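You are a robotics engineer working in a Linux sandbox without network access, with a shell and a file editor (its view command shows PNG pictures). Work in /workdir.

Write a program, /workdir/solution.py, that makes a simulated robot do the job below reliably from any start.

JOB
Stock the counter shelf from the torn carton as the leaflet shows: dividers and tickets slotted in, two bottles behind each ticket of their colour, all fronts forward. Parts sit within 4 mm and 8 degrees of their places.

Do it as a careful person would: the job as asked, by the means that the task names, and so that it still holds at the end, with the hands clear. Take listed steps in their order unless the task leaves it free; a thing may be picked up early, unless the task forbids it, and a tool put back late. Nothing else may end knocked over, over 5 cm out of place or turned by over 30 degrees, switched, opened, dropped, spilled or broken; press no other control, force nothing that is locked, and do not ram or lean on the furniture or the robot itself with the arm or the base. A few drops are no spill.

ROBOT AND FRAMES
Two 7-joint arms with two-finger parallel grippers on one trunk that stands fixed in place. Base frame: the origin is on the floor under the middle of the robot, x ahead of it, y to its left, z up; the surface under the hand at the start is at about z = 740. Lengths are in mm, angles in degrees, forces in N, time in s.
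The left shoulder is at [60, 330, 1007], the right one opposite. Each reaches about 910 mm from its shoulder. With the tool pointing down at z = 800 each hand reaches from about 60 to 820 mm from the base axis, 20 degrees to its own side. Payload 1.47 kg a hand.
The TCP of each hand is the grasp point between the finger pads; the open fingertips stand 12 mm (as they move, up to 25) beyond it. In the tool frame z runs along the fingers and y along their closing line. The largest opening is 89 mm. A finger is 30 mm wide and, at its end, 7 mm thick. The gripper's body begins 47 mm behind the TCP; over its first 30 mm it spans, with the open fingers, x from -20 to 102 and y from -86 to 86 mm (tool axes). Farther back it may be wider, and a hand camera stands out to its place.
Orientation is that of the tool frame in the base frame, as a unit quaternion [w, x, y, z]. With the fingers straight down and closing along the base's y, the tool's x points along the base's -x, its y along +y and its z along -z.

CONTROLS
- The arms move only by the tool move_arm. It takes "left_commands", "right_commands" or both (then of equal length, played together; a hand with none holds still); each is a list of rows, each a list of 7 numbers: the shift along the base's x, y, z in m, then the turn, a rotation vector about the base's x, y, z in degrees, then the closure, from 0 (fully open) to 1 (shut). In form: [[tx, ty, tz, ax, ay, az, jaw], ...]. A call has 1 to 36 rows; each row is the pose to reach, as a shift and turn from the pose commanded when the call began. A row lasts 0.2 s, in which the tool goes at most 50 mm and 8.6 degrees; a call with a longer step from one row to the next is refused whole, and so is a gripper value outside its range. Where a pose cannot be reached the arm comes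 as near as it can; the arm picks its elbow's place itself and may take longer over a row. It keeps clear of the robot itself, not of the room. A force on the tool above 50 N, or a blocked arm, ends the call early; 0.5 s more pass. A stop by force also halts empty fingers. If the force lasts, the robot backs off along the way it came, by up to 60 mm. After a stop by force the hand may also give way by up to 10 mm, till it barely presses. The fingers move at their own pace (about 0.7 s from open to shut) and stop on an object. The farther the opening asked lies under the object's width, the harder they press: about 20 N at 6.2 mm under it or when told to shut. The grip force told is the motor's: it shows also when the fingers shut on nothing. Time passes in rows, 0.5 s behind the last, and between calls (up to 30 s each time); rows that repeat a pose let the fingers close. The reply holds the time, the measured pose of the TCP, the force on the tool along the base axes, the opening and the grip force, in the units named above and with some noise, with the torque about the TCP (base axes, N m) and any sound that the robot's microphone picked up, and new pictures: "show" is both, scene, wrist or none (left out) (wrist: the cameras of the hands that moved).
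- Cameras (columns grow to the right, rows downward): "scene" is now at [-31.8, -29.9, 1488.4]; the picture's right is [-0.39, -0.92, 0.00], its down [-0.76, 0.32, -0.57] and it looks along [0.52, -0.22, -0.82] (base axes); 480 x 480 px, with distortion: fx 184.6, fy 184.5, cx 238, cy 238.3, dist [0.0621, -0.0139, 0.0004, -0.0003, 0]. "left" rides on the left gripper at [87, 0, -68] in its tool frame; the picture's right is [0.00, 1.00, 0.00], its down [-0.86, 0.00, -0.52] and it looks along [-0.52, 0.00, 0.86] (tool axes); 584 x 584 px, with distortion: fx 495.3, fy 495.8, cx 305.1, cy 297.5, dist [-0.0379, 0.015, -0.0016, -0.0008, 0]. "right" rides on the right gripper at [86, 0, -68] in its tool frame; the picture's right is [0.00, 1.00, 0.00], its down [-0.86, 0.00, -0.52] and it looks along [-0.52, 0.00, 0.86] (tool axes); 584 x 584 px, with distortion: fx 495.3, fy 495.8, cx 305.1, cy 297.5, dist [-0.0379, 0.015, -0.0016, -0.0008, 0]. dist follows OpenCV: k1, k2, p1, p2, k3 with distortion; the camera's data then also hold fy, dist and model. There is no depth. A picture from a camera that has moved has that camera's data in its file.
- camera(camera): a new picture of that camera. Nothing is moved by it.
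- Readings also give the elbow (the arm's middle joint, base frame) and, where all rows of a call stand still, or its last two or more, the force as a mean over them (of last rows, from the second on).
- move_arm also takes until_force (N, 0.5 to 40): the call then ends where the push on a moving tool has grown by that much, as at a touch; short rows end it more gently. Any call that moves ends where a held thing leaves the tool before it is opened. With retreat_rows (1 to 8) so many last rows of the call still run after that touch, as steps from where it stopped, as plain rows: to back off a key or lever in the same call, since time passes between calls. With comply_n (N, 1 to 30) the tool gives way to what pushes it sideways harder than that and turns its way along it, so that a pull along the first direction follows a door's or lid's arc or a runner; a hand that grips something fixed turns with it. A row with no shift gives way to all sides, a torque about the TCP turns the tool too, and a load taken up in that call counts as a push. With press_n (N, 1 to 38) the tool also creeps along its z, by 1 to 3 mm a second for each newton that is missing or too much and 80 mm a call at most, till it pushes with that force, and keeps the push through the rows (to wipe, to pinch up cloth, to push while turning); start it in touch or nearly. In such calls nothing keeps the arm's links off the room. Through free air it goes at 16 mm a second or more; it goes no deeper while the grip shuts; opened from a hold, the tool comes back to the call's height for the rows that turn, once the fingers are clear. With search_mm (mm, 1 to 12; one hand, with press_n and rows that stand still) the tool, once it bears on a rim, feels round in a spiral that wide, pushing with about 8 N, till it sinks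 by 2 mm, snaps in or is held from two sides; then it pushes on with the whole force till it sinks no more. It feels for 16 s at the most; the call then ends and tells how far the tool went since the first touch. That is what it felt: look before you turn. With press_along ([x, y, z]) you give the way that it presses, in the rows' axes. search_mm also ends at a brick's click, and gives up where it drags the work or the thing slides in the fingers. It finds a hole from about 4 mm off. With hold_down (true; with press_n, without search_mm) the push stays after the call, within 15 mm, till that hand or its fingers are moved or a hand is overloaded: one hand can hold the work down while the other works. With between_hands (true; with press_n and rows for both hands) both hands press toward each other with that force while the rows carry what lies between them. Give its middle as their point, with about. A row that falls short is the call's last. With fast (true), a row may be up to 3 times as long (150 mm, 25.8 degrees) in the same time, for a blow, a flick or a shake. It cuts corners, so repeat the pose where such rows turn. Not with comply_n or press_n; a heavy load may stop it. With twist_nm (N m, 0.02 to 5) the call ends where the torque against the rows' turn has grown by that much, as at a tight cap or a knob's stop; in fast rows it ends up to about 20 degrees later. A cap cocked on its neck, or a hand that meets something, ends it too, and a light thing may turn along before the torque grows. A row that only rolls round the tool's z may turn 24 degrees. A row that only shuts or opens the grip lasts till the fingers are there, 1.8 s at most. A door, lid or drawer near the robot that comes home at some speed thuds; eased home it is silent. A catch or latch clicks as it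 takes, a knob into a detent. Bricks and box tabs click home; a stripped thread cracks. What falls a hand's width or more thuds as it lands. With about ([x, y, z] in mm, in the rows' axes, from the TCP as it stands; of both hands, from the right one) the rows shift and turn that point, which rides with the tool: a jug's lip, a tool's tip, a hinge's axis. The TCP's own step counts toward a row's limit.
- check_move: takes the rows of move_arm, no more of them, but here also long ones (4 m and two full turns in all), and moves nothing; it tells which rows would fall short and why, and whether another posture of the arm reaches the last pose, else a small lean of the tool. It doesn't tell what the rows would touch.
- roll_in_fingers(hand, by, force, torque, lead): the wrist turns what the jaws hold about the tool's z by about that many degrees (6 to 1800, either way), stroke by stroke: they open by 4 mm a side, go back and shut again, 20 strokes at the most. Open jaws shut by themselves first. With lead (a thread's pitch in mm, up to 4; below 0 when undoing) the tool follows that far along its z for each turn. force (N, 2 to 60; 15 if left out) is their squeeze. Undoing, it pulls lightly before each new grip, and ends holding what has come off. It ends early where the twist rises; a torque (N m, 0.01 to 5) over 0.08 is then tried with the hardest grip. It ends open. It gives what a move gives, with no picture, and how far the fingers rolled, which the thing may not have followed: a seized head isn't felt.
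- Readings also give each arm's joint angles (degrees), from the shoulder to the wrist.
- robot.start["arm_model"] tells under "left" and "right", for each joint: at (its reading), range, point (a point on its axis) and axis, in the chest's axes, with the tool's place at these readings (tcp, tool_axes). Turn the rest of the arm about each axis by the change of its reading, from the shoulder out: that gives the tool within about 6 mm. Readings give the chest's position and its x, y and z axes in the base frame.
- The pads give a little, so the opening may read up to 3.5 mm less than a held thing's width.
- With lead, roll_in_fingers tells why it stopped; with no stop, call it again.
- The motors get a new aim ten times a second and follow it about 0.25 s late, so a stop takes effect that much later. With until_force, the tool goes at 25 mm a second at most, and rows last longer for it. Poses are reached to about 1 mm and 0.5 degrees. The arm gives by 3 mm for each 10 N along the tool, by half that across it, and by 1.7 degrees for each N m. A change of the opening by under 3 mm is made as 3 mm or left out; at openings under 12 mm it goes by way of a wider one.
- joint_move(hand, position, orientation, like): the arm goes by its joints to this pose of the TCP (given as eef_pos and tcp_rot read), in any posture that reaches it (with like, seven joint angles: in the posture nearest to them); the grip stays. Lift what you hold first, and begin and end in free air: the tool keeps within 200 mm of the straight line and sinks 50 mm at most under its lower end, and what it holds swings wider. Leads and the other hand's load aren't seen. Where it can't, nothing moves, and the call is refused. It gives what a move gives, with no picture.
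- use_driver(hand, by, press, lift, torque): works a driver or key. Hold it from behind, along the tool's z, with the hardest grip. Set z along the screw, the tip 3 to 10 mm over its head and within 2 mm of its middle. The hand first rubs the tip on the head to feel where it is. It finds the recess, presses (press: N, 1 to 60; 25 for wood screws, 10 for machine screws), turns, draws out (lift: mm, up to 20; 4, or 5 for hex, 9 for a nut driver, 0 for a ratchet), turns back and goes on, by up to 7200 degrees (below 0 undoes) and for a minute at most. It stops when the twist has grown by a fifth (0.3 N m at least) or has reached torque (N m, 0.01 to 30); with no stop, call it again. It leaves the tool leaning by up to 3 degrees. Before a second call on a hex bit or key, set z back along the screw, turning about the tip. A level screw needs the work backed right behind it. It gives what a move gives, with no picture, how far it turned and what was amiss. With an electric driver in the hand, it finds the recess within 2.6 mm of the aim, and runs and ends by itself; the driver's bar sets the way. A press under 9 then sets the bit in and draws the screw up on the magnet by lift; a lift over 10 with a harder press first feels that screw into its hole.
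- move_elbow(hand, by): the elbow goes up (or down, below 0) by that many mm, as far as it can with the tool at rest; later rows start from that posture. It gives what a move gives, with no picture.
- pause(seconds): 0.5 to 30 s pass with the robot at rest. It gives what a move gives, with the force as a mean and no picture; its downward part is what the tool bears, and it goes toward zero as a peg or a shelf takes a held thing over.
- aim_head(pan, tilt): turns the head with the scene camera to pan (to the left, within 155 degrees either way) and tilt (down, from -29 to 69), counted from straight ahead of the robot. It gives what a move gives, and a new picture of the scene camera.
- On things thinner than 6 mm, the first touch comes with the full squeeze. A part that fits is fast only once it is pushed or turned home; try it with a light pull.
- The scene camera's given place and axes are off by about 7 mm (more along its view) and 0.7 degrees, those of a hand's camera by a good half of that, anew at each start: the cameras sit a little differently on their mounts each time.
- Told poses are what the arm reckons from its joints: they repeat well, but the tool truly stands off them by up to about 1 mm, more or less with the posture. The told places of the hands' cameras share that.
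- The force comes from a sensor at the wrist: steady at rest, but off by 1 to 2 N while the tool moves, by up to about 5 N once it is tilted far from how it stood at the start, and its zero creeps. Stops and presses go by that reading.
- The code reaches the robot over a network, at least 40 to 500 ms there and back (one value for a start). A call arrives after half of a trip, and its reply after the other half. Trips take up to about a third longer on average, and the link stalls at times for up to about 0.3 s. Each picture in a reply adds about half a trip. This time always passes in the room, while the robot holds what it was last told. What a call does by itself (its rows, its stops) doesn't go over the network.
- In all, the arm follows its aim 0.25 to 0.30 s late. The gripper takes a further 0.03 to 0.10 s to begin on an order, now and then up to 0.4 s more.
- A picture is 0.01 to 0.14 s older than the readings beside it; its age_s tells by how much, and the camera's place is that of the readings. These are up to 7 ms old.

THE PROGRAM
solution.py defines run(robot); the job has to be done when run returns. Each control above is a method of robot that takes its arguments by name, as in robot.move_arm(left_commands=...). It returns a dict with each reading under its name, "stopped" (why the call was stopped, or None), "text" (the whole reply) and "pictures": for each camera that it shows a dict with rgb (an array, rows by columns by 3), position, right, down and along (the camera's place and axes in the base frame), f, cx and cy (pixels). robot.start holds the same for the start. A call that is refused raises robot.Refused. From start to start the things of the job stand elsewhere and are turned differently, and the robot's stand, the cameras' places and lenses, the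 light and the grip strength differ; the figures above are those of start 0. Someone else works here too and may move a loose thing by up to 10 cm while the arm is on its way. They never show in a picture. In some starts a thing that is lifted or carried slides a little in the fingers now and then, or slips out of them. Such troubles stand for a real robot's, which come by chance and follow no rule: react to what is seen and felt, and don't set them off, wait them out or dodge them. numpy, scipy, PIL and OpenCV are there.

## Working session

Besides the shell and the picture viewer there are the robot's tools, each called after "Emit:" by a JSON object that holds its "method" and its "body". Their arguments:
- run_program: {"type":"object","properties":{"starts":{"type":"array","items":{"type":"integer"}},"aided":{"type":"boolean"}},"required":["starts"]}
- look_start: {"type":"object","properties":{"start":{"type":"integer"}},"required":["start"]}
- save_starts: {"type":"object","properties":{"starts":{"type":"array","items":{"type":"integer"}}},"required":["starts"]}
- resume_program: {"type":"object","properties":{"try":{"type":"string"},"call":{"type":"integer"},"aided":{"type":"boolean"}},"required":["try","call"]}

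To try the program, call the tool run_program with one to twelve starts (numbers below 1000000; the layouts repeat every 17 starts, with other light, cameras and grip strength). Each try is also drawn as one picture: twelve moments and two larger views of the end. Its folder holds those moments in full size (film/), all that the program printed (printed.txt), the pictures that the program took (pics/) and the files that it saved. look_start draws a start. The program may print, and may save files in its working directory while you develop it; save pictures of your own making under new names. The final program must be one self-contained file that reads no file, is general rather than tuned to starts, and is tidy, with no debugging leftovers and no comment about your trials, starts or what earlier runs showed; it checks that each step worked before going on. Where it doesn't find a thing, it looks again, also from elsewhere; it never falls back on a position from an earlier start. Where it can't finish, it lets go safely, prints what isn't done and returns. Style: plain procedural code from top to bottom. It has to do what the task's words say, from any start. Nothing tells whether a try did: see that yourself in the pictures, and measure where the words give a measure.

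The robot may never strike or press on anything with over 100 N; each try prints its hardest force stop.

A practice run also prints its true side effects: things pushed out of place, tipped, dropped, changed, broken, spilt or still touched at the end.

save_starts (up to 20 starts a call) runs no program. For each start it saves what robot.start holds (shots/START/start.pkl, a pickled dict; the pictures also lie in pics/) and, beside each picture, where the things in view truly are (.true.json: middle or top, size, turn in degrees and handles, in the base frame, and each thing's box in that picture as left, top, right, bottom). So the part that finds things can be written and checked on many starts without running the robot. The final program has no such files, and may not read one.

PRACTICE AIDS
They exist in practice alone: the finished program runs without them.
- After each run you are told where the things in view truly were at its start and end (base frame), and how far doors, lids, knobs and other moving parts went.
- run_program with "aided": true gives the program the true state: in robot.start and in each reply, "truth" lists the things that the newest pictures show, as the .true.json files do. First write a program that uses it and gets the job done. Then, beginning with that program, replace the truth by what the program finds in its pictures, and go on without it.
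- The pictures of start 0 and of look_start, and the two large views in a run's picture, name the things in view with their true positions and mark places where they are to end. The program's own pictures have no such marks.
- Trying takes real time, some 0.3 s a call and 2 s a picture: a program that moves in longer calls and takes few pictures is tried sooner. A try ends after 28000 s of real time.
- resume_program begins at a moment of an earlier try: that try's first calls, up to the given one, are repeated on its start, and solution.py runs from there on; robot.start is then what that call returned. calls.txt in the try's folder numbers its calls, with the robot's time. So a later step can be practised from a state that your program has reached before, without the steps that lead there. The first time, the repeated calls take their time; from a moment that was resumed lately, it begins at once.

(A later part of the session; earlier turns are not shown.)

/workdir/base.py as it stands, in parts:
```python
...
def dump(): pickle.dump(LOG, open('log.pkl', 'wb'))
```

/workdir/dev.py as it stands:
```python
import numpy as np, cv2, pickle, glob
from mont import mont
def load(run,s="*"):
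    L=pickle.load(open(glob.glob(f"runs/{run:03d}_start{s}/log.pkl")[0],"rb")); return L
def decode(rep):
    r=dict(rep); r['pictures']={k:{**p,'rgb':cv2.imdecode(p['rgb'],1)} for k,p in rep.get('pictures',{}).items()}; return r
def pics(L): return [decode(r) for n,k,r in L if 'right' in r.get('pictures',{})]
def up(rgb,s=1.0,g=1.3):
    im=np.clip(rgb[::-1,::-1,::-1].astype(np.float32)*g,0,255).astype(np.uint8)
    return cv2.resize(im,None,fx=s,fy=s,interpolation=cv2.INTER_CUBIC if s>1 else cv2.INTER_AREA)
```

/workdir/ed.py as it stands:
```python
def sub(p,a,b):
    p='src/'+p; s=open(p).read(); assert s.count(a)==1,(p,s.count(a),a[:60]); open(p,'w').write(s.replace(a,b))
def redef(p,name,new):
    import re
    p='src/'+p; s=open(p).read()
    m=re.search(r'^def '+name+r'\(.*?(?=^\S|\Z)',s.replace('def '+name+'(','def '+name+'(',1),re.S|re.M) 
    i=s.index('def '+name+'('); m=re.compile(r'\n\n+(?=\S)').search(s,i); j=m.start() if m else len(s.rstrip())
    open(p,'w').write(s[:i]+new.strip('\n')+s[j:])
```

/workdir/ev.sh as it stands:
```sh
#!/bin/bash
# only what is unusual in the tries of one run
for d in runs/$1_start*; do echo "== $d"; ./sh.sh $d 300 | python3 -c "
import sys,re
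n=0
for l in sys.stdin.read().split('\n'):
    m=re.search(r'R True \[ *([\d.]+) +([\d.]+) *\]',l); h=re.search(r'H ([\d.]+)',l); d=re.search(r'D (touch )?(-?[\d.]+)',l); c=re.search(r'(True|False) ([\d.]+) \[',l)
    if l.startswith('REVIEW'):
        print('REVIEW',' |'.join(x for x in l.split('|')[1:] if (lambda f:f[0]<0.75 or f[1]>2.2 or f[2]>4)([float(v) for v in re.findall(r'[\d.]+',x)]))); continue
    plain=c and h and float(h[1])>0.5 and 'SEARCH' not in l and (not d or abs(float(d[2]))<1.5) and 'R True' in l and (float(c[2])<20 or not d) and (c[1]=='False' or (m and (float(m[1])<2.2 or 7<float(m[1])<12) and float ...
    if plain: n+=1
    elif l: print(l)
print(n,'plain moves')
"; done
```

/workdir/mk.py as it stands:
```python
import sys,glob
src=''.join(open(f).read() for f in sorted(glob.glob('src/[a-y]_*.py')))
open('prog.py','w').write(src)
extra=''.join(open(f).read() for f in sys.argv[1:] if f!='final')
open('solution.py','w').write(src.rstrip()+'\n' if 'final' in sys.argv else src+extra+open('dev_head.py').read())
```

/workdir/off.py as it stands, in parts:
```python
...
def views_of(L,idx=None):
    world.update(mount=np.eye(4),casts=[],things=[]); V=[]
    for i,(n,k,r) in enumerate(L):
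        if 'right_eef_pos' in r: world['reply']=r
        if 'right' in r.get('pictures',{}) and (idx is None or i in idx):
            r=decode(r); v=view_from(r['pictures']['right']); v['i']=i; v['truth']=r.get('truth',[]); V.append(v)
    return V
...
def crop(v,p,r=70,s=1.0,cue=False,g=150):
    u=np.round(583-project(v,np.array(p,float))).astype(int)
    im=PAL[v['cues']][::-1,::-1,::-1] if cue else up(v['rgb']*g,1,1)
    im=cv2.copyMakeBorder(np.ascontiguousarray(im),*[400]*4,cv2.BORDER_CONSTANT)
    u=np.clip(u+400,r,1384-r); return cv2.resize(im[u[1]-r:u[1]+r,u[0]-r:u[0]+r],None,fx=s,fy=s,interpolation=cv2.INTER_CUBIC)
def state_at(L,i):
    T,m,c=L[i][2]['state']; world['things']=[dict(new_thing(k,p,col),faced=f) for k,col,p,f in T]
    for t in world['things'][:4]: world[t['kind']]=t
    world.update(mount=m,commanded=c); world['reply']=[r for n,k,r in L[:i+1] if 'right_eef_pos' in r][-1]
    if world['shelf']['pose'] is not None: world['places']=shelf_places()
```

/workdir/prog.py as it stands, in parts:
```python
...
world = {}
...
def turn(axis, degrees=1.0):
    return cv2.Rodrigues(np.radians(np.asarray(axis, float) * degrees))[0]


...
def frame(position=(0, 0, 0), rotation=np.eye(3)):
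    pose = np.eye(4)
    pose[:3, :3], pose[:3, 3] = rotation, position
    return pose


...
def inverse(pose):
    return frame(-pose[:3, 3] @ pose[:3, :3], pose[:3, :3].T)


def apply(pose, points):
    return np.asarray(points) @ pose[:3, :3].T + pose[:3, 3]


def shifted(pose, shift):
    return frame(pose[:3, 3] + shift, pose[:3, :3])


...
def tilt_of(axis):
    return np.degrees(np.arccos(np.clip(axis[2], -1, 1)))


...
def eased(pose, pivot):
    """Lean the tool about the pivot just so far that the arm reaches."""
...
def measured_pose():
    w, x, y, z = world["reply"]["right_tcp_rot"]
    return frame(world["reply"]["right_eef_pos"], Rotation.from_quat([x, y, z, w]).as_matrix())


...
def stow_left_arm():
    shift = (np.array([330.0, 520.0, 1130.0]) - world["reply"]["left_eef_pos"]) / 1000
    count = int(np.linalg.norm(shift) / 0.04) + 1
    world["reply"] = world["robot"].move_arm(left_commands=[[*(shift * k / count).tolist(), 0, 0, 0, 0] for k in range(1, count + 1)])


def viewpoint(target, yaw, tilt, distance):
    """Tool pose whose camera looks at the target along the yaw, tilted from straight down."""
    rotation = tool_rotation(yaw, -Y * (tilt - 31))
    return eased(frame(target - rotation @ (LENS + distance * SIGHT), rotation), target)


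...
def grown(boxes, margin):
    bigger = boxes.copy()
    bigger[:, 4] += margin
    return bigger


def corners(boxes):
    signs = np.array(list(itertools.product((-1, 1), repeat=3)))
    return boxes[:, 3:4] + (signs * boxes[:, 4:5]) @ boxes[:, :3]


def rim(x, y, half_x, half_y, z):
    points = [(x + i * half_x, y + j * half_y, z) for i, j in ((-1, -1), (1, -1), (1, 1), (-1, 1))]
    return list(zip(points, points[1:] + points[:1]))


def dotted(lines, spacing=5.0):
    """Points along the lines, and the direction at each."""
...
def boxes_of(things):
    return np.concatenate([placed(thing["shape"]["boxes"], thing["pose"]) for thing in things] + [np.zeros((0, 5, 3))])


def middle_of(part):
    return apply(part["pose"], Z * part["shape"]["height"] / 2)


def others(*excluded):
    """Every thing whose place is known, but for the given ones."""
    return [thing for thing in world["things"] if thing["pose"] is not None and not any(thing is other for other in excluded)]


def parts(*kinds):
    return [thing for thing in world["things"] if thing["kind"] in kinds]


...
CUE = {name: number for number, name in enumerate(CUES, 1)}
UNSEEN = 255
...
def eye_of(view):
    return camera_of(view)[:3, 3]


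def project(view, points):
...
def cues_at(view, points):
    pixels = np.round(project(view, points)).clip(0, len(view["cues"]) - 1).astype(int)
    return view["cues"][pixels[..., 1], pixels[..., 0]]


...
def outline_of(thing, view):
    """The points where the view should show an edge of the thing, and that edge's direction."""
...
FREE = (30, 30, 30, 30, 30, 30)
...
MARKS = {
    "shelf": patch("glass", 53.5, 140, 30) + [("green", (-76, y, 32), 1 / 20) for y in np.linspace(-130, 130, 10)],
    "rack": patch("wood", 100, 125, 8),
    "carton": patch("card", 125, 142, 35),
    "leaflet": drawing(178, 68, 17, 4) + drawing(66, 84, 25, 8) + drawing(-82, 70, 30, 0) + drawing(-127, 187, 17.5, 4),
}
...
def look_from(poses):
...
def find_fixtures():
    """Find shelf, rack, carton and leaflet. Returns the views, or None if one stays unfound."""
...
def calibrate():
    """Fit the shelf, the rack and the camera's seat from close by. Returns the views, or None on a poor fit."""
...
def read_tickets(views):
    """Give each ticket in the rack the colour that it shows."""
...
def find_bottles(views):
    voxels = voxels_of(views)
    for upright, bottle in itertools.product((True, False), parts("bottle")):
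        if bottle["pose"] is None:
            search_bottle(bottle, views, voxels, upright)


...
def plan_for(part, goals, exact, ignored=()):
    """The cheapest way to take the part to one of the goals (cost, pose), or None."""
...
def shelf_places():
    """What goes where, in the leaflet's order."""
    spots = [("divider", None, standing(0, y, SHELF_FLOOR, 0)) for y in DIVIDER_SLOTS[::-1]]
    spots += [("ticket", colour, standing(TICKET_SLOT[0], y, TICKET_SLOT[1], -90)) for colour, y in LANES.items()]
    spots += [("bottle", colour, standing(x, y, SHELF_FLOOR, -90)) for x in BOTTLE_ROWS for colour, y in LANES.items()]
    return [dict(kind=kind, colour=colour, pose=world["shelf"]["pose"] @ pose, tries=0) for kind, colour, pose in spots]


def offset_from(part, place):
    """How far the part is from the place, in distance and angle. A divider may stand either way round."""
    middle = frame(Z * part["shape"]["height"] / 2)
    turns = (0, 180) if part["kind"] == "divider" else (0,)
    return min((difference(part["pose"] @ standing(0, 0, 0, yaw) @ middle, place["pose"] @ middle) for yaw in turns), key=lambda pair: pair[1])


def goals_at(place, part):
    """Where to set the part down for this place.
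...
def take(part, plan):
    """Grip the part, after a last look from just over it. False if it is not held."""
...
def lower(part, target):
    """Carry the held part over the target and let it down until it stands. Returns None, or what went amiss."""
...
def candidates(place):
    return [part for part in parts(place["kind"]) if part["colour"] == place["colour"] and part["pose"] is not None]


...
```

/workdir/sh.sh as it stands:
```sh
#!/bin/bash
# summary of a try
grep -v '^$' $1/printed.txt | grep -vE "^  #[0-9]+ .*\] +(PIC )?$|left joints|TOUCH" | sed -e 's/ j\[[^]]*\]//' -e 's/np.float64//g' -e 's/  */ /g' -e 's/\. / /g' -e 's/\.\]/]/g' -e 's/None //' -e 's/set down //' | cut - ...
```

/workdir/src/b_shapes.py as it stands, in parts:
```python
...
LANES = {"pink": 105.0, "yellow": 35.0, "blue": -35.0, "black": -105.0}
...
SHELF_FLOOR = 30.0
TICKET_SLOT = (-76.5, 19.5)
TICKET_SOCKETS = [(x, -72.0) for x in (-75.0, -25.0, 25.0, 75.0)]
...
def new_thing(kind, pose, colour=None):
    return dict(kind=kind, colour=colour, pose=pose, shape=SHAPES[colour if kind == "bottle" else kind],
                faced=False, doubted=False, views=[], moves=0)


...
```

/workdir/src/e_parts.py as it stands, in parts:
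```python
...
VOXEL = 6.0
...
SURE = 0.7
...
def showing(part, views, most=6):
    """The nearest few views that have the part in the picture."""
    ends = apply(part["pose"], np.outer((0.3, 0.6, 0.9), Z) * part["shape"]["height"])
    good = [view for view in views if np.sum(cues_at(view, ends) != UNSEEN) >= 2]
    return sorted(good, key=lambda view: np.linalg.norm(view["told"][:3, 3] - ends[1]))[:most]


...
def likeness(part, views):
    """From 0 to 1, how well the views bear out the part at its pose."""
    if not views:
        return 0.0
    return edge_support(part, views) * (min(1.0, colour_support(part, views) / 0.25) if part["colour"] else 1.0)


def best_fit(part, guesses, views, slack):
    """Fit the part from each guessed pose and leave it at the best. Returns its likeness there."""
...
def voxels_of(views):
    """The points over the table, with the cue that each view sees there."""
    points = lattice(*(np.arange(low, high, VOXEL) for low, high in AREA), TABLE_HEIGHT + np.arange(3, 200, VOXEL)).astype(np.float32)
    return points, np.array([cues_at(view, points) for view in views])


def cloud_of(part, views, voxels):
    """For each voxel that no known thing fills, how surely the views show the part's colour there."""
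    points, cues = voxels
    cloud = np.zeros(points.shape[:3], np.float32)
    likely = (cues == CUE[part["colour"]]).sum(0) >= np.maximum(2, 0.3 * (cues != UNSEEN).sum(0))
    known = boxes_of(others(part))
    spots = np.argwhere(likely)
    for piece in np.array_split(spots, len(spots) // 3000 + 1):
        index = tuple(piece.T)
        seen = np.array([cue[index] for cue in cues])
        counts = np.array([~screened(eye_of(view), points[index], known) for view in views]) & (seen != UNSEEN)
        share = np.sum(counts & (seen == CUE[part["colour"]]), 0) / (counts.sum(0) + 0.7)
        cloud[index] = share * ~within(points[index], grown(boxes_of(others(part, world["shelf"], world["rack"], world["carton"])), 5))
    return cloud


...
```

```bash
cd /workdir && ./ev.sh 017
```

```text
== runs/017_start0
ticket pink True 0.0 [ 0 0 46] lean 0 0 24 24 [ 538 -194 760] | H 0.87 | D 0.1 | R True [1.3 7.2]
ticket yellow True 0.0 [ 0 0 46] lean 1 0 24 24 [ 538 -264 760] | H 0.69 | D -0.2 | R True [1.5 7.3]
ticket black True 0.0 [ 0 0 46] lean 1 0 24 24 [ 538 -404 760] | H 0.77 | D -0.4 | R True [0.9 5.7]
bottle pink False 31.9 [ 0 3 98] lean 15 15 67 67 [ 440 -760 740] | H 0.46 | D touch -0.5 | R True [586.8 88.6]
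bottle pink True 19.6 [ 0 0 108] lean 0 0 51 38 [ 581 -194 770] | H 0.68 | D touch -0.2 | R True [12.8 1.6]
bottle yellow False 55.3 [10 0 95] lean 50 50 62 62 [ 440 -760 740] | H 0.6 | D touch 0.4 | R True [519.6 75 ]
bottle blue True 14.8 [ 0 0 108] lean 0 0 51 40 [ 581 -334 770] | H 0.65 | D touch -0.3 | R True [12 2.2]
bottle black True 18.8 [ 0 0 108] lean 0 0 51 38 [ 581 -404 770] | H 0.59 | D touch -0.2 | R True [11.3 4.8]
REVIEW  ticket black 0.95 [1.4 6.1]  | bottle yellow 0.86 [0.7 7.3]  | bottle blue 0.82 [0.6 8.2]  | bottle black 0.83 [1.6 7.3] 
Not done: yellow bottle is not in its place.
Not done: blue bottle is not in its place.
Not done: black bottle is not in its place.
CPU 70
17 plain moves
== runs/017_start4
ticket pink True 0.0 [ 0 0 46] lean 0 0 24 24 [487 -95 760] | H 0.87 | D 1.7 | R True [1 0.7]
ticket yellow True 3.0 [ 0 0 46] lean 0 0 24 18 [ 487 -165 760] | H 0.71 | D 2.1 | R True [0.6 0.6]
ticket blue True 0.0 [ 0 0 46] lean 0 0 24 24 [ 487 -235 760] | H 0.81 | D 1.3 | R True [0.9 5.2]
ticket black True 7.0 [ 0 0 46] lean 0 0 24 13 [ 487 -305 760] | H 0.71 | D 0.8 | R True [1.5 7.9]
bottle pink True 0.0 [ 0 0 100] lean 0 0 51 51 [586 -95 770] | H 0.58 | D touch 7.5 | R True [2 4.4]
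bottle yellow True 1.0 [ 0 0 100] lean 0 0 51 51 [ 586 -165 770] | H 0.63 | D touch 0.1 | R True [2.4 0.3]
bottle blue False 51.3 [ 0 6 95] lean 35 35 67 73 [ 400 -600 740] | H 0.41 | R missed True [375.4 156 ]
bottle blue False 51.3 [ 0 6 95] lean 35 35 67 73 [ 400 -600 740] | H 0.44 | D touch 3.7 | R True [413.2 88.3]
bottle black True 0.0 [ 0 0 100] lean 0 0 51 51 [ 586 -305 770] | H 0.64 | D touch 4.7 | R True [2.7 0.2]
bottle black True 0.0 [ 0 0 100] lean 0 0 51 51 [ 586 -305 770] | H 0.49 | R True [1.4 0.7]
bottle pink True 26.7 [ -1 0 123] lean 5 5 50 39 [533 -95 770] | H 0.76 | D touch 0.1 | R True [9.3 2.1]
bottle pink False 21.1 [ -1 0 123] lean 5 5 39 50 [340 -60 740] | H 0.78 | D touch 1.2 | R True [207 92.1]
bottle pink True 24.3 [ -1 0 123] lean 5 5 50 39 [533 -95 770] | H 0.69 | D touch 0.3 | R True [9.1 1.2]
bottle pink False 20.7 [ 0 0 123] lean 0 0 39 50 [340 -60 740] | H 0.74 | D touch 0.1 | R True [206.8 91.2]
bottle pink True 24.3 [ -1 0 123] lean 5 5 50 39 [533 -95 770] | H 0.68
 #471 t1419.3 move_ [520.7, -51.0, 1036.9] w0.0 F[-0.3, -0.6, -0.3] ['heard: thud', 'stopped in row 18 (right hand): the held thing left the tool; the commanded pose is now the measured one'] | R lost True [152 8.2]
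NOPLAN bottle pink
REVIEW  ticket blue 0.9 [0.9 4.2]  | bottle pink 0.91 [149.2 175 ]  | bottle yellow 0.89 [241.2 159.1]  | bottle blue 0.0 [436.1 102.1]  | bottle black 0.95 [170.1 95.7] 
Not done: pink bottle is not in its place.
Not done: yellow bottle is not in its place.
Not done: blue bottle is not in its place.
Not done: black bottle is not in its place.
CPU 81
9 plain moves
== runs/017_start7
divider True 32.0 [-9 0 47] lean 45 45 24 24 [ 615 -221 770] | H 0.87 | D touch -0.3 | R True [0.6 0.2]
ticket pink True 0.0 [ 0 0 46] lean 1 0 24 24 [538 -46 759] | H 0.86
 #150 t412.4 move_ [609.8, 77.2, 908.5] w0.0 F[-0.3, 0.0, -0.5] ['stopped in row 5 (right hand): the held thing left the tool; the commanded pose is now the measured one'] | R lost True [176.2 0.8]
REVIEW  ticket blue 0.92 [125.8 0.5]  | ticket black 0.75 [127.4 4.2]  | ticket yellow 0.8 [142.8 11.5]  | bottle pink 0.92 [291.9 154.6]  | bottle pink 0.91 [270.4 172 ]  | bottle yellow 0.93 [191.1 136.1]  | bottle yellow 0.9 [176 175.3]  | bottle blue 0.89 [140.1 91.3]  | bottle blue 0.9 [115.9 172.2]  | bottle black 0.83 [ 97.9 115.4]  | bottle black 0.88 [328.8 87.1]
Not done: pink ticket is not in its place.
Not done: yellow ticket is not in its place.
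Not done: blue ticket is not in its place.
Not done: black ticket is not in its place.
Not done: pink bottle is not in its place.
Not done: yellow bottle is not in its place.
Not done: blue bottle is not in its place.
Not done: black bottle is not in its place.
Not done: pink bottle is not in its place.
Not done: yellow bottle is not in its place.
Not done: blue bottle is not in its place.
Not done: black bottle is not in its place.
CPU 46
3 plain moves
== runs/017_start9
ticket yellow True 5.4 [ 2 0 48] lean 10 10 24 24 [ 539 -214 760] | H 0.87 | D -0.1 | R True [2.4 3.7]
bottle blue False 24.3 [ 5 0 121] lean 25 25 50 50 [ 460 -640 740] | H 0.61 | D touch 0.1 | R True [399.6 92.2]
bottle blue False 62.5 [10 0 94] lean 55 55 62 62 [ 460 -640 740] | H 0.5 | D touch 0.3 | R True [380.7 77.2]
REVIEW  ticket yellow 0.92 [2 4.5]  | bottle yellow 0.9 [0.4 4.3]  | bottle blue 0.89 [0.6 7.5]  | bottle black 0.83 [1.4 6.1] 
Not done: yellow ticket is not in its place.
Not done: yellow bottle is not in its place.
Not done: blue bottle is not in its place.
Not done: black bottle is not in its place.
CPU 55
18 plain moves
```

```bash
cd /workdir && cat > t7.py <<'E'
from off import *
L=load(17,7); pics=[i for i,(n,k,r) in enumerate(L) if 'right' in r.get('pictures',{}) and i>150][:18]
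V=views_of(L,pics); state_at(L,pics[-1])
p=np.array([631,80,757.]); V=sorted([v for v in V if cues_at(v,p)!=UNSEEN],key=lambda v:np.linalg.norm(eye_of(v)-p))[:4]
a=np.hstack([crop(v,p,70,2.4) for v in V])
L=load(17,4); pics=[i for i,(n,k,r) in enumerate(L) if 'right' in r.get('pictures',{}) and i>471][:22]
V=views_of(L,pics); state_at(L,pics[-1])
p=np.array([415,13,755.]); V=sorted([v for v in V if cues_at(v,p)!=UNSEEN],key=lambda v:np.linalg.norm(eye_of(v)-p))[:4]
b=np.hstack([crop(v,p,140,1.2) for v in V])
cv2.imwrite('v/a.png',np.vstack([a,b]))
state_at(L,len(L)-1)
for t in parts('bottle'): print(t['colour'],t['faced'],None if t['pose'] is None else (middle_of(t).round(),t['pose'][:3,2].round(2),t['pose'][:3,1].round(2)))
E
python3 t7.py; ./sh.sh runs/017_start4 | sed -n 14,21p
```

```text
pink True (array([586., -96., 838.]), array([0., 0., 1.]), array([1.  , 0.01, 0.  ]))
pink True (array([413.,  13., 755.]), array([-1.  , -0.05, -0.01]), array([ 0.01,  0.08, -1.  ]))
yellow True (array([ 586., -166.,  838.]), array([0., 0., 1.]), array([ 1.  , -0.04,  0.  ]))
yellow False (array([ 522., -551.,  813.]), array([0., 0., 1.]), array([-0.96,  0.28,  0.  ]))
blue False (array([ 536., -740.,  808.]), array([0., 0., 1.]), array([-0.21,  0.98,  0.  ]))
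blue True (array([ 586., -237.,  838.]), array([0., 0., 1.]), array([ 1.  , -0.05,  0.  ]))
black False (array([ 319., -242.,  808.]), array([0., 0., 1.]), array([-0.12, -0.99,  0.  ]))
black True (array([ 585., -305.,  838.]), array([0., 0., 1.]), array([ 1.  , -0.02,  0.  ]))
bottle yellow True 0.0 [ 0 0 100] lean 0 0 51 51 [ 586 -165 770] | H 0.76 | R True [1.2 0.6]
bottle blue False 51.3 [ 0 6 95] lean 35 35 67 73 [ 400 -600 740] | H 0.41 | R missed True [375.4 156 ]
bottle blue False 51.3 [ 0 6 95] lean 35 35 67 73 [ 400 -600 740] | H 0.44 | D touch 3.7 | R True [413.2 88.3]
bottle blue True 0.3 [ 0 0 100] lean 0 0 51 51 [ 586 -235 770] | H 0.67 | D touch 0.6 | R True [1.4 2.8]
bottle black True 0.0 [ 0 0 100] lean 0 0 51 51 [ 586 -305 770] | H 0.64 | D touch 4.7 | R True [2.7 0.2]
bottle black True 0.0 [ 0 0 100] lean 0 0 51 51 [ 586 -305 770] | H 0.49 | R True [1.4 0.7]
bottle pink True 26.7 [ -1 0 123] lean 5 5 50 39 [533 -95 770] | H 0.76 | D touch 0.1 | R True [9.3 2.1]
bottle pink False 21.1 [ -1 0 123] lean 5 5 39 50 [340 -60 740] | H 0.78 | D touch 1.2 | R True [207 92.1]
```

View /workdir/v/a.png

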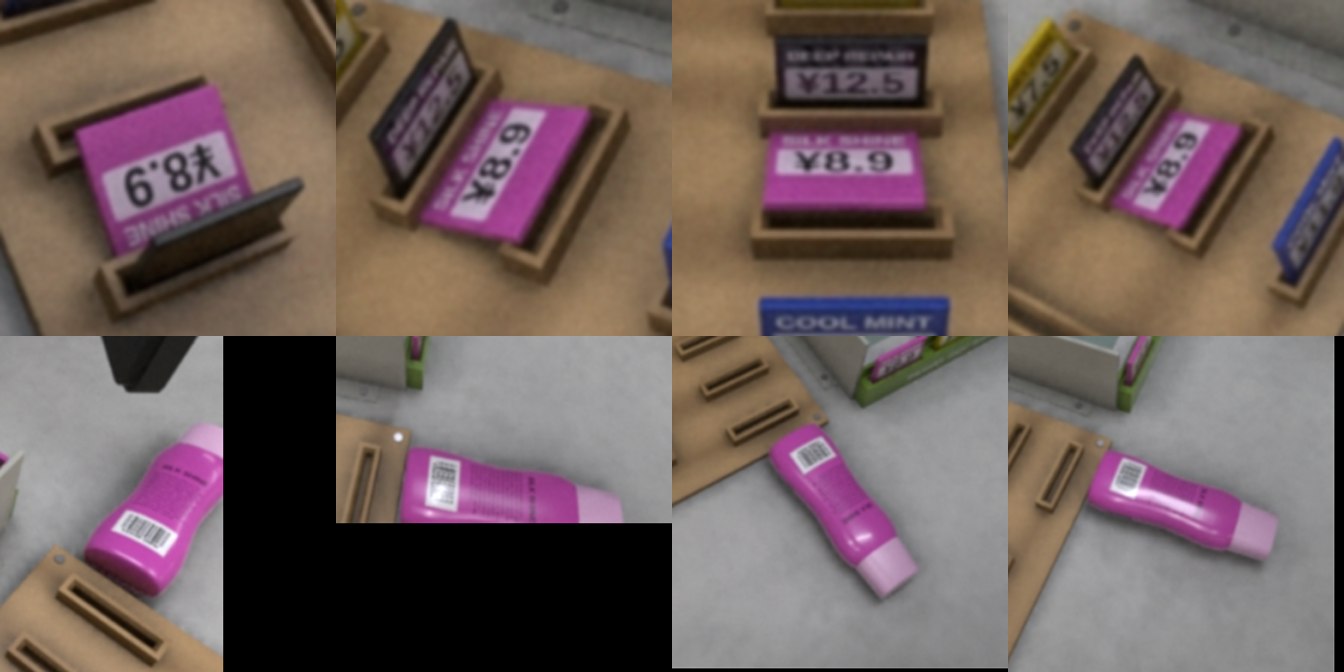

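```bash
cd /workdir && python3 - <<'E'
from ed import *
sub('b_shapes.py','TICKET_SLOT = (-76.5, 19.5)','TICKET_SLOT = (-75.6, 19.8)')
E
cat > exp4.py <<'E'

def run(robot):
    global move
    world.update(robot=robot, reply=robot.start, jaw=0.0, mount=np.eye(4), casts=[])
    world.update({kind: new_thing(kind, None) for kind in MARKS}, commanded=measured_pose())
    world["things"] = [world[kind] for kind in MARKS] + [new_thing(kind, None) for kind in ["divider"] * 3 + ["ticket"] * 4]
    world["things"] += [new_thing("bottle", None, colour) for colour in LANES for _ in range(2)]
    stow_left_arm()
    views = find_fixtures(); close_views = calibrate(); read_tickets(close_views); find_bottles(views + close_views)
    world["places"] = shelf_places()
    rng = np.random.default_rng(int(abs(robot.start["right_eef_pos"][0]) * 10 + robot.start["pictures"]["right"]["f"] * 100))
    plain = move
    for place in world["places"][:7]:
        part = min([p for p in candidates(place) if p["moves"] == 0], key=lambda p: offset_from(p, place)[0])
        part["moves"] = 1; part["faced"] = True
        plan = plan_for(part, goals_at(place, part), True) or plan_for(part, goals_at(place, part), True, parts("bottle"))
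        if plan is None or not take(part, plan):
            print("SKIP"); continue
        def cut(poses, *a, **k):
            n = int(rng.uniform(1.5, len(poses) + 1)); plain(poses[:n]); print("CUT", n, len(poses)); return "lost"
        move = cut
        lower(part, plan["target"])
        move = plain
        spot = measured_pose() @ inverse(plan["grip"])
        move([], 30, hold=4)
        part["pose"] = None
        high = shifted(world["commanded"], Z * max(0, 990 - world["commanded"][2, 3])); move([eased(high, high[:3, 3])])
        print("DROP", len(_LOG), part["kind"], part["colour"], spot[:3, 3].round().tolist())
        look_from([viewpoint(np.r_[spot[:2, 3], 770], yaw, 28, 370) for yaw in (-15, -90, -165, -240)])
E
python3 mk.py exp4.py
```

```text
(no output)
```

Emit:
{"method": "run_program", "body": {"starts": [1,5,10], "aided": true}}

```text
start 1: the program ran to its end; ended at 367 s after 152 calls; force stops 0; side effects: none; picture: runs/018_start1/film.png
truly, at the start (base frame, mm): shelf divider middle [585.0, 150.0, 777.0], turned -90.0 degrees; shelf divider middle [585.0, 108.0, 777.0], turned -90.0 degrees; shelf divider middle [585.0, 66.0, 777.0], turned -90.0 degrees; shelf ticket middle [560.0, -22.0, 769.0], turned -90.0 degrees; travel shampoo middle [709.0, -374.0, 807.0], turned 167.0 degrees; travel shampoo middle [574.0, -609.0, 812.0], turned 27.0 degrees; shelf ticket middle [660.0, -22.0, 769.0], turned -90.0 degrees; travel shampoo middle [503.0, -425.0, 808.0], turned 31.0 degrees; travel shampoo middle [377.0, -513.0, 807.0], turned 56.0 degrees; shelf ticket middle [510.0, -22.0, 769.0], turned -90.0 degrees; travel shampoo middle [658.0, -642.0, 812.0], turned 106.0 degrees; shelf ticket middle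 [610.0, -22.0, 769.0], turned -90.0 degrees; travel shampoo middle [696.0, -294.0, 807.0], turned -118.0 degrees; travel shampoo middle [680.0, -213.0, 807.0], turned -85.0 degrees
truly, at the end (base frame, mm): shelf divider middle [294.0, -119.0, 769.0], turned -87.0 degrees; shelf divider middle [406.0, -41.0, 747.0], turned 180.0 degrees; shelf divider middle [458.0, 9.0, 748.0], turned 0.0 degrees; shelf ticket middle [481.0, 26.0, 754.0], turned -130.0 degrees; travel shampoo middle [709.0, -374.0, 807.0], turned 167.0 degrees; travel shampoo middle [574.0, -609.0, 812.0], turned 27.0 degrees; shelf ticket middle [658.0, -22.0, 769.0], turned -90.0 degrees; shelf ticket middle [401.0, -191.0, 766.0], turned 174.0 degrees; travel shampoo middle [834.0, -491.0, 807.0], turned -31.0 degrees; shelf ticket middle [608.0, -21.0, 769.0], turned -90.0 degrees; travel shampoo middle [696.0, -294.0, 807.0], turned -118.0 degrees; travel shampoo middle [680.0, -213.0, 807.0], turned -85.0 degrees; shelf leaflet middle [907.0, -193.0, 873.0], turned -91.0 degrees

start 5: the program ran to its end; ended at 344 s after 152 calls; force stops 0; side effects: none; picture: runs/018_start5/film.png
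truly, at the start (base frame, mm): shelf divider middle [585.0, 150.0, 777.0], turned -90.0 degrees; shelf divider middle [585.0, 108.0, 777.0], turned -90.0 degrees; shelf divider middle [585.0, 66.0, 777.0], turned -90.0 degrees; shelf ticket middle [560.0, -22.0, 769.0], turned -90.0 degrees; travel shampoo middle [714.0, -248.0, 807.0], turned 11.0 degrees; travel shampoo middle [323.0, -622.0, 807.0], turned 172.0 degrees; shelf ticket middle [660.0, -22.0, 769.0], turned -90.0 degrees; travel shampoo middle [543.0, -509.0, 812.0], turned 162.0 degrees; travel shampoo middle [383.0, -330.0, 807.0], turned 179.0 degrees; shelf ticket middle [510.0, -22.0, 769.0], turned -90.0 degrees; travel shampoo middle [594.0, -790.0, 807.0], turned -132.0 degrees; travel shampoo middle [689.0, -606.0, 812.0], turned -35.0 degrees; shelf ticket middle [610.0, -22.0, 769.0], turned -90.0 degrees; travel shampoo middle [411.0, -519.0, 807.0], turned -47.0 degrees; travel shampoo middle [405.0, -446.0, 807.0], turned -174.0 degrees
truly, at the end (base frame, mm): shelf divider middle [330.0, -250.0, 742.0], turned 78.0 degrees; shelf divider middle [462.0, 46.0, 756.0], turned -180.0 degrees; shelf divider middle [514.0, 59.0, 762.0], turned -180.0 degrees; shelf ticket middle [447.0, -172.0, 742.0], turned -82.0 degrees; travel shampoo middle [714.0, -248.0, 807.0], turned 11.0 degrees; travel shampoo middle [323.0, -622.0, 807.0], turned 172.0 degrees; shelf ticket middle [660.0, -33.0, 780.0], turned -89.0 degrees; travel shampoo middle [543.0, -509.0, 812.0], turned 162.0 degrees; travel shampoo middle [383.0, -330.0, 807.0], turned 179.0 degrees; shelf ticket middle [339.0, -135.0, 742.0], turned 106.0 degrees; travel shampoo middle [689.0, -606.0, 812.0], turned -35.0 degrees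; shelf ticket middle [540.0, -37.0, 757.0], turned -90.0 degrees; travel shampoo middle [411.0, -519.0, 807.0], turned -47.0 degrees; travel shampoo middle [405.0, -446.0, 807.0], turned -174.0 degrees; shelf leaflet middle [891.0, -233.0, 873.0], turned -86.0 degrees

start 10: the program ran to its end; ended at 344 s after 151 calls; force stops 0; side effects: none; picture: runs/018_start10/film.png
truly, at the start (base frame, mm): shelf divider middle [635.0, 100.0, 777.0], turned -90.0 degrees; shelf divider middle [635.0, 58.0, 777.0], turned -90.0 degrees; shelf divider middle [635.0, 16.0, 777.0], turned -90.0 degrees; shelf ticket middle [610.0, -72.0, 769.0], turned -90.0 degrees; travel shampoo middle [751.0, -333.0, 807.0], turned -89.0 degrees; travel shampoo middle [511.0, -481.0, 807.0], turned -42.0 degrees; shelf ticket middle [710.0, -72.0, 769.0], turned -90.0 degrees; travel shampoo middle [694.0, -628.0, 812.0], turned -131.0 degrees; travel shampoo middle [548.0, -817.0, 807.0], turned 11.0 degrees; shelf ticket middle [560.0, -72.0, 769.0], turned -90.0 degrees; travel shampoo middle [433.0, -623.0, 807.0], turned 76.0 degrees; shelf ticket middle [660.0, -72.0, 769.0], turned -90.0 degrees; travel shampoo middle [619.0, -554.0, 812.0], turned -21.0 degrees
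truly, at the end (base frame, mm): shelf divider middle [567.0, 67.0, 762.0], turned -100.0 degrees; shelf divider middle [414.0, -18.0, 746.0], turned -179.0 degrees; shelf divider middle [498.0, -36.0, 747.0], turned 0.0 degrees; shelf ticket middle [539.0, -182.0, 789.0], turned -91.0 degrees; travel shampoo middle [751.0, -333.0, 807.0], turned -89.0 degrees; shelf ticket middle [498.0, -239.0, 742.0], turned 13.0 degrees; travel shampoo middle [548.0, -817.0, 807.0], turned 11.0 degrees; shelf ticket middle [558.0, -72.0, 769.0], turned -90.0 degrees; travel shampoo middle [792.0, -554.0, 807.0], turned -80.0 degrees; travel shampoo middle [433.0, -623.0, 807.0], turned 76.0 degrees; shelf ticket middle [660.0, -71.0, 775.0], turned -90.0 degrees; travel shampoo middle [890.0, -599.0, 807.0], turned -29.0 degrees; shelf leaflet middle [946.0, -284.0, 873.0], turned -85.0 degrees
```

```bash
cd /workdir && cat > drops.py <<'E'
from off import *
import re,ast
def cases(run,s):
    L=load(run,s); out=[]
    for l in open(f'runs/{run:03d}_start{s}/printed.txt'):
        m=re.match(r'DROP (\d+) (\w+) (\w+) (.*)',l)
        if m:
            i=int(m[1]); idx=[j for j in range(i,len(L)) if 'right' in L[j][2].get('pictures',{})][:4]
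            out.append((L,idx,m[2],None if m[3]=='None' else m[3],np.array(ast.literal_eval(m[4]))))
    return out
def truths(L,idx,kind):
    return [np.array(t['centre']) for t in {tuple(np.round(np.array(t['centre'])/3)):t for i in idx for t in L[i][2]['truth'] if kind in t['name']}.values()]
def dropped(L,idx,kind):
    """true centre of the thing that was dropped: the one that was nowhere before"""
    before=[np.array(t['centre']) for n,k,r in L[:idx[0]-2] for t in r.get('truth',[]) if kind in t['name']]
    return max(truths(L,idx,kind),key=lambda c:np.linalg.norm(np.array(before)-c,axis=1).min())
if __name__=='__main__':
    rows=[]
    for s in (1,5,10):
        ims=[]
        for L,idx,kind,col,spot in cases(18,s):
            V=views_of(L,idx); state_at(L,idx[0]); c=dropped(L,idx,kind); print(s,kind,col,spot,c.round())
            ims.append(np.vstack([crop(V[k],c,120 if kind=='divider' else 70,.75 if kind=='divider' else 180/140) for k in (0,2)]))
        rows.append(np.hstack(ims))
    cv2.imwrite('v/a.png',np.vstack(rows))
E
python3 drops.py
```

```text
1 divider None [470.   7. 872.] [585. 150. 777.]
1 divider None [434. -60. 875.] [585. 150. 777.]
1 divider None [ 436. -110.  872.] [ 294. -119.  769.]
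1 ticket pink [ 490. -142.  839.] [482.  26. 754.]
1 ticket yellow [661.  -2. 832.] [482.  26. 754.]
1 ticket blue [405. -72. 819.] [481.  26. 754.]
1 ticket black [610. -19. 832.] [481.  26. 754.]
5 divider None [521.  39. 872.] [585. 150. 777.]
5 divider None [469.   9. 872.] [585. 150. 777.]
5 divider None [ 479. -214.  874.] [ 331. -211.  769.]
5 ticket pink [431. -77. 860.] [ 447. -172.  742.]
5 ticket yellow [660.  -6. 831.] [ 447. -172.  742.]
5 ticket blue [ 367. -171.  821.] [ 447. -172.  742.]
5 ticket black [520. -41. 860.] [ 447. -172.  742.]
10 divider None [521. -42. 872.] [635. 100. 777.]
10 divider None [516. -40. 874.] [635. 100. 777.]
10 divider None [571.  37. 873.] [567.  67. 762.]
10 ticket pink [ 539. -195.  860.] [ 539. -193.  787.]
10 ticket yellow [ 540. -264.  829.] [ 539. -182.  789.]
10 ticket blue [559. -66. 822.] [ 539. -182.  789.]
10 ticket black [662. -66. 861.] [ 539. -182.  789.]
```

View /workdir/v/a.png

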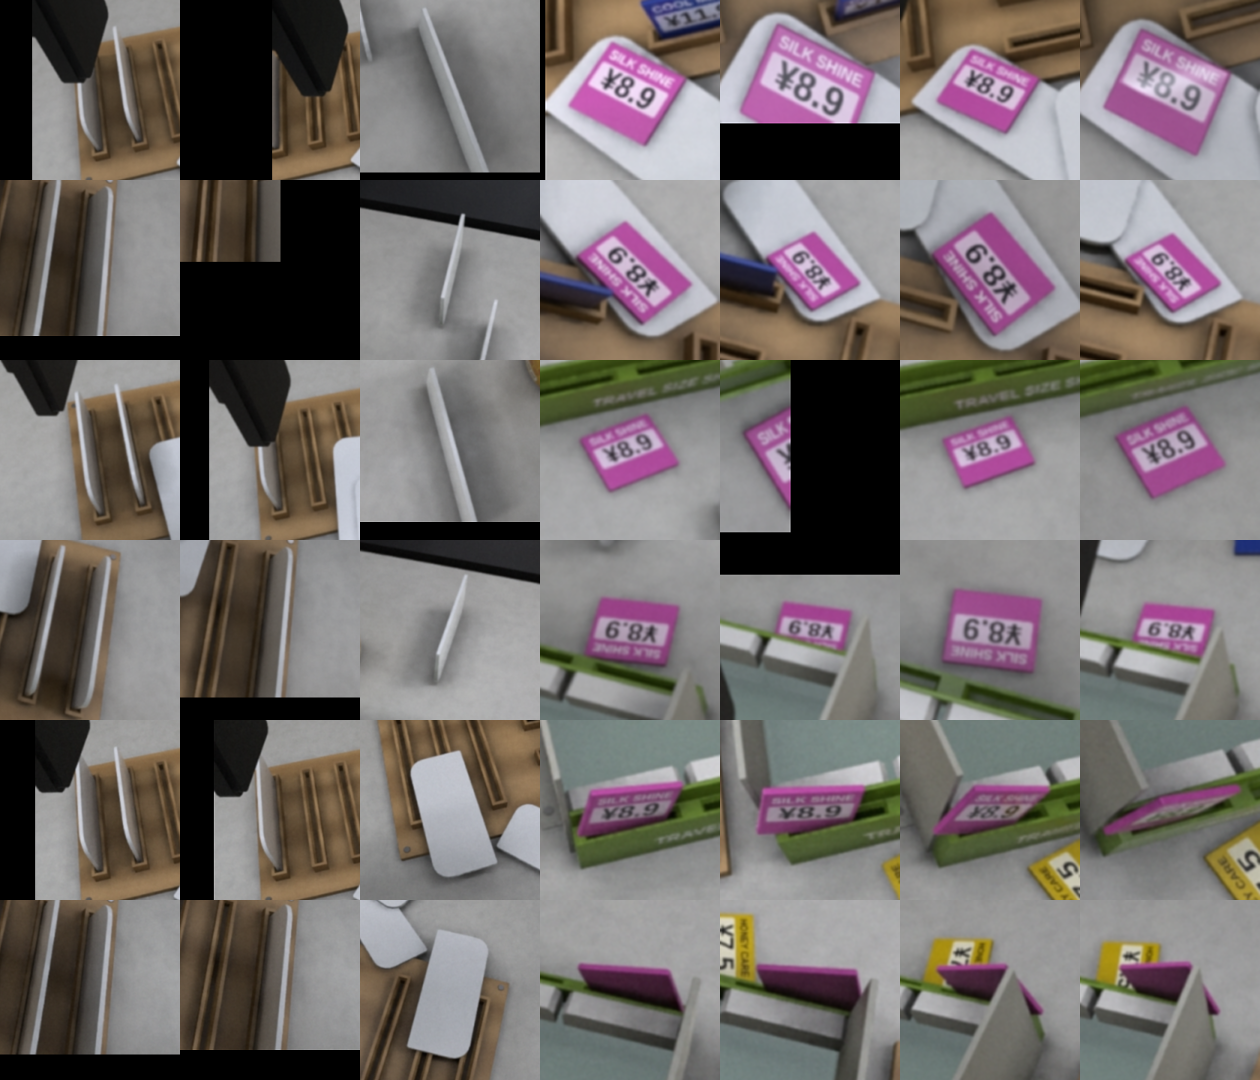

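```bash
cd /workdir && python3 - <<'E'
s=open('drops.py').read()
s=s.replace("for n,k,r in L[:idx[0]-2] for","for n,k,r in L[:max(j for j in range(idx[0]) if L[j][0]=='camera')+1] for")
s=s[:s.index("if __name__")]
open('drops.py','w').write(s)
E
cat > t8.py <<'E'
from drops import *
import sys
def marks_of(part,view):
    edges=cv2.Canny(np.uint8((view["tones"]*150).clip(0,255)),10,20,L2gradient=True)>0
    edges&=ndimage.maximum_filter(view["cues"]==CUE[part["colour"] or "grey"],9)
    known=np.zeros(edges.shape,np.uint8)
    for thing in others(part,world["carton"],world["leaflet"]):
        for pixel in project(view,outline_of(thing,view)[0]).round().astype(int).tolist():
            cv2.circle(known,pixel,4,1,-1)
    return edges,known
if __name__=='__main__':
    ims=[]
    for s,ks in ((1,(1,2)),(10,(0,2)),(5,(4,6))):
        C=cases(18,s)
        for k in ks:
            L,idx,kind,col,spot=C[k]; V=views_of(L,idx); state_at(L,idx[0]); part=new_thing(kind,None,col); v=V[1]
            e,kn=marks_of(part,v); im=np.uint8((v['rgb'][...,::-1]*130).clip(0,255)); im[e&(kn==0)]=(0,0,255); im[e&(kn>0)]=(0,255,0)
            ims.append(cv2.resize(im[::-1,::-1],None,fx=.8,fy=.8,interpolation=cv2.INTER_AREA))
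    cv2.imwrite('v/a.png',np.vstack([np.hstack(ims[:3]),np.hstack(ims[3:])]))
E
python3 t8.py
```

```text
(no output)
```

View /workdir/v/a.png

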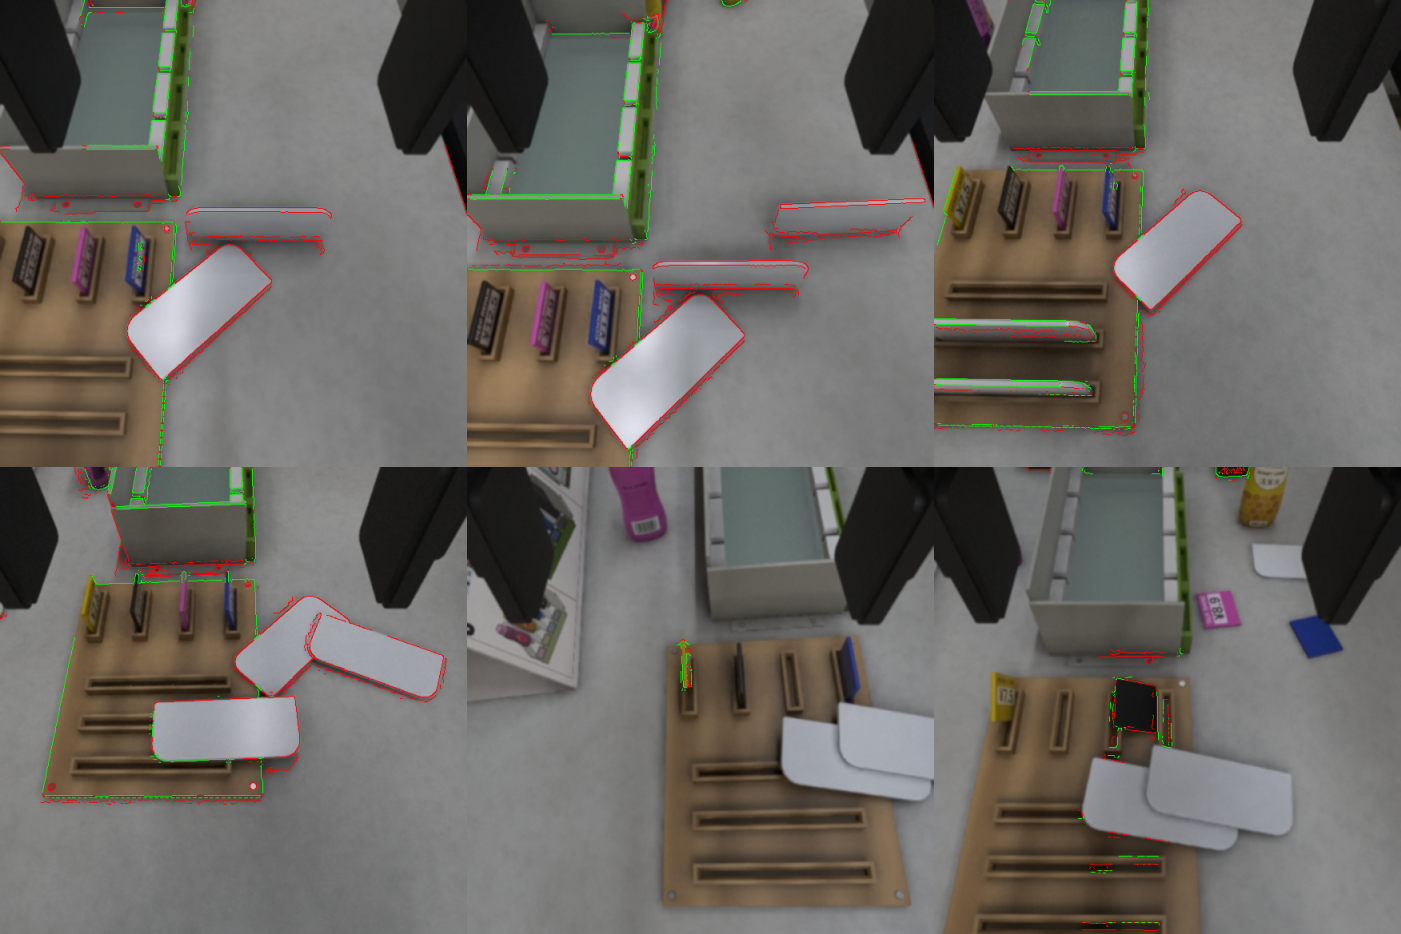

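```bash
cd /workdir && cat >> src/e_parts.py <<'E'


def unexplained_edges(part, view):
    """The view with the part's cue only along edges that could be the part's and belong to nothing known."""
    cue = CUE[part["colour"] or "grey"]
    edges = cv2.Canny(np.uint8((view["tones"] * 150).clip(0, 255)), 12, 28, L2gradient=True) > 0
    edges &= ndimage.maximum_filter(view["cues"] == cue, 9)
    known = np.uint8(view["cues"] == UNSEEN)
    for thing in others(part, world["carton"]):
        if "edges" in thing["shape"]:
            for pixel in project(view, outline_of(thing, view)[0]).round().astype(int).tolist():
                cv2.circle(known, pixel, 3, 1, -1)
        else:
            for outline in project(view, corners(grown(boxes_of([thing]), 1.5))):
                cv2.fillConvexPoly(known, cv2.convexHull(outline.clip(-5000, 5000).astype(np.int32)), 1)
    near = cv2.distanceTransform(np.uint8(~edges | (known > 0)), cv2.DIST_L2, 3) < 3.5
    return dict(view, cues=np.where(near, cue, known * UNSEEN).astype(np.uint8))


def plate_guesses(part, cloud, points, spot, count=250000):
    """Poses at which the plate's outline runs through the cloud, bred from random ones, best first."""
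    random = np.random.default_rng(part["moves"])
    half_width, height = part["shape"]["boxes"][0, 4, 0], part["shape"]["height"]
    outline = dotted([[(x, 0, z) for x, z, _ in line] for line in rim(0, 0, half_width, height / 2, 0)], half_width / 5)[0].astype(np.float32)
    weights = (cloud ** 3 * np.exp(-np.linalg.norm(points - spot, axis=-1) / 100)).ravel().astype(float)
    if weights.sum() == 0:
        return []
    tilts = np.where(random.random(count) < 0.5, random.normal(90, 12, count), random.uniform(-90, 90, count))
    turns = Rotation.from_euler("ZXY", np.c_[random.uniform(0, 180, count), tilts, random.normal(0, 25, count)], degrees=True)
    middles = points.reshape(-1, 3)[random.choice(len(weights), count, p=weights / weights.sum())] - turns.apply(random.choice(outline, count))
    for spread in (1.0, 0.8, 0.6, 0.45, 0.3, 0.2, 0):
        dots = (middles - points[0, 0, 0])[:, None] + outline @ turns.as_matrix().transpose(0, 2, 1).astype(np.float32)
        score = ndimage.map_coordinates(ndimage.gaussian_filter(cloud ** 2, spread), dots.T / VOXEL, order=1, mode="nearest").mean(0)
        order = np.argsort(-score)
        kinds = np.c_[middles[order] / 14, abs(turns.apply(Y)[order]) * 4, abs(turns.apply(X)[order]) * 4].round()
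        best = order[np.sort(np.unique(kinds, axis=0, return_index=True)[1])[:300]]
        guesses = [frame(middles[i], turns[i].as_matrix()) @ frame(-Z * height / 2) for i in best[:12]]
        best = np.repeat(best, 60)
        middles = middles[best] + random.normal(0, 3.5 * spread, (len(best), 3))
        turns = turns[best] * Rotation.from_rotvec(random.normal(0, spread, (len(best), 3)) / (9, half_width / 3.5, half_width / 3.5))
    return guesses


def search_plate(part, views, spot):
    """Look for a divider or ticket in any pose, most keenly round the spot where it was lost."""
    edge_views = [unexplained_edges(part, view) for view in views]
    voxels = voxels_of(edge_views)
    guesses = plate_guesses(part, cloud_of(part, edge_views, voxels), voxels[0], spot)
    upside_down = frame(Z * part["shape"]["height"], turn(Y, 180))
    if best_fit(part, guesses + [guess @ upside_down for guess in guesses if part["kind"] == "divider"], views, FREE) < SURE:
        part["pose"] = None
E
python3 - <<'E'
from ed import *
sub('e_parts.py','''    likely = (cues == CUE[part["colour"]]).sum(0) >=''','''    cue = CUE[part["colour"] or "grey"]
    likely = (cues == cue).sum(0) >=''')
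sub('e_parts.py','''        seen = np.array([cue[index] for cue in cues])''','''        seen = np.array([layer[index] for layer in cues])''')
sub('e_parts.py','''(seen == CUE[part["colour"]]), 0)''','''(seen == cue), 0)''')
sub('e_parts.py','''world["rack"], world["carton"])), 5))''','''world["rack"], world["carton"])), 3))''')
E
python3 mk.py; cat > t9.py <<'E'
from drops import *
import sys,pickle
res={};ims=[]
for run,s in [(18,1),(18,5),(18,10)]:
    found=[]
    for n,(L,idx,kind,col,spot) in enumerate(cases(run,s)):
        V=views_of(L,idx); state_at(L,idx[0]); world['things']+=found
        part=new_thing(kind,None,col); c=dropped(L,idx,kind); t=time.time()
        search_plate(part,V,np.r_[spot[:2],760])
        if part['pose'] is None: print(s,n,kind,col,c.round(),'NOT FOUND',round(time.time()-t)); continue
        sc=likeness(part,showing(part,V)); found.append(part); res[run,s,n]=part['pose']
        print(s,n,kind,col,c.round(),round(sc,2),(middle_of(part)-c).round(1),'tilt from flat',round(tilt_of(abs(part['pose'][:3,1]))),round(time.time()-t))
pickle.dump(res,open('found.pkl','wb'))
E
python3 t9.py
```

```text
1 0 divider None [458.   9. 748.] NOT FOUND 4
1 1 divider None [405. -61. 769.] NOT FOUND 4
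1 2 divider None [ 294. -119.  769.] NOT FOUND 4
1 3 ticket pink [482.  26. 754.] NOT FOUND 3
1 4 ticket yellow [658. -22. 769.] 0.93 [-0.8  2.1  0.1] tilt from flat 82 3
1 5 ticket blue [ 401. -191.  766.] 0.82 [ 0.2  1.8 -0.1] tilt from flat 90 3
1 6 ticket black [608. -21. 769.] NOT FOUND 3
5 0 divider None [520.  60. 762.] 0.8 [  44.3 -163.   -46. ] tilt from flat 88 4
5 1 divider None [462.  46. 756.] 0.9 [-0.3  1.  -0.2] tilt from flat 11 4
5 2 divider None [ 331. -211.  769.] 0.77 [231.7 132.2 -47.9] tilt from flat 83 4
5 3 ticket pink [ 447. -172.  742.] NOT FOUND 4
5 4 ticket yellow [660. -33. 780.] 0.86 [-0.5  1.2 -0.2] tilt from flat 90 3
5 5 ticket blue [ 339. -135.  742.] NOT FOUND 4
5 6 ticket black [540. -37. 757.] 0.78 [-1.2  0.3  2.8] tilt from flat 13 3
10 0 divider None [498. -37. 747.] 0.92 [0.4 0.9 0.3] tilt from flat 5 4
10 1 divider None [414. -18. 746.] NOT FOUND 4
10 2 divider None [567.  67. 762.] NOT FOUND 4
10 3 ticket pink [ 539. -193.  787.] 0.95 [0.  0.9 0.3] tilt from flat 90 4
10 4 ticket yellow [ 498. -239.  742.] NOT FOUND 4
10 5 ticket blue [558. -72. 769.] 0.93 [-0.6  0.8  0.2] tilt from flat 82 3
10 6 ticket black [660. -71. 775.] NOT FOUND 4
```

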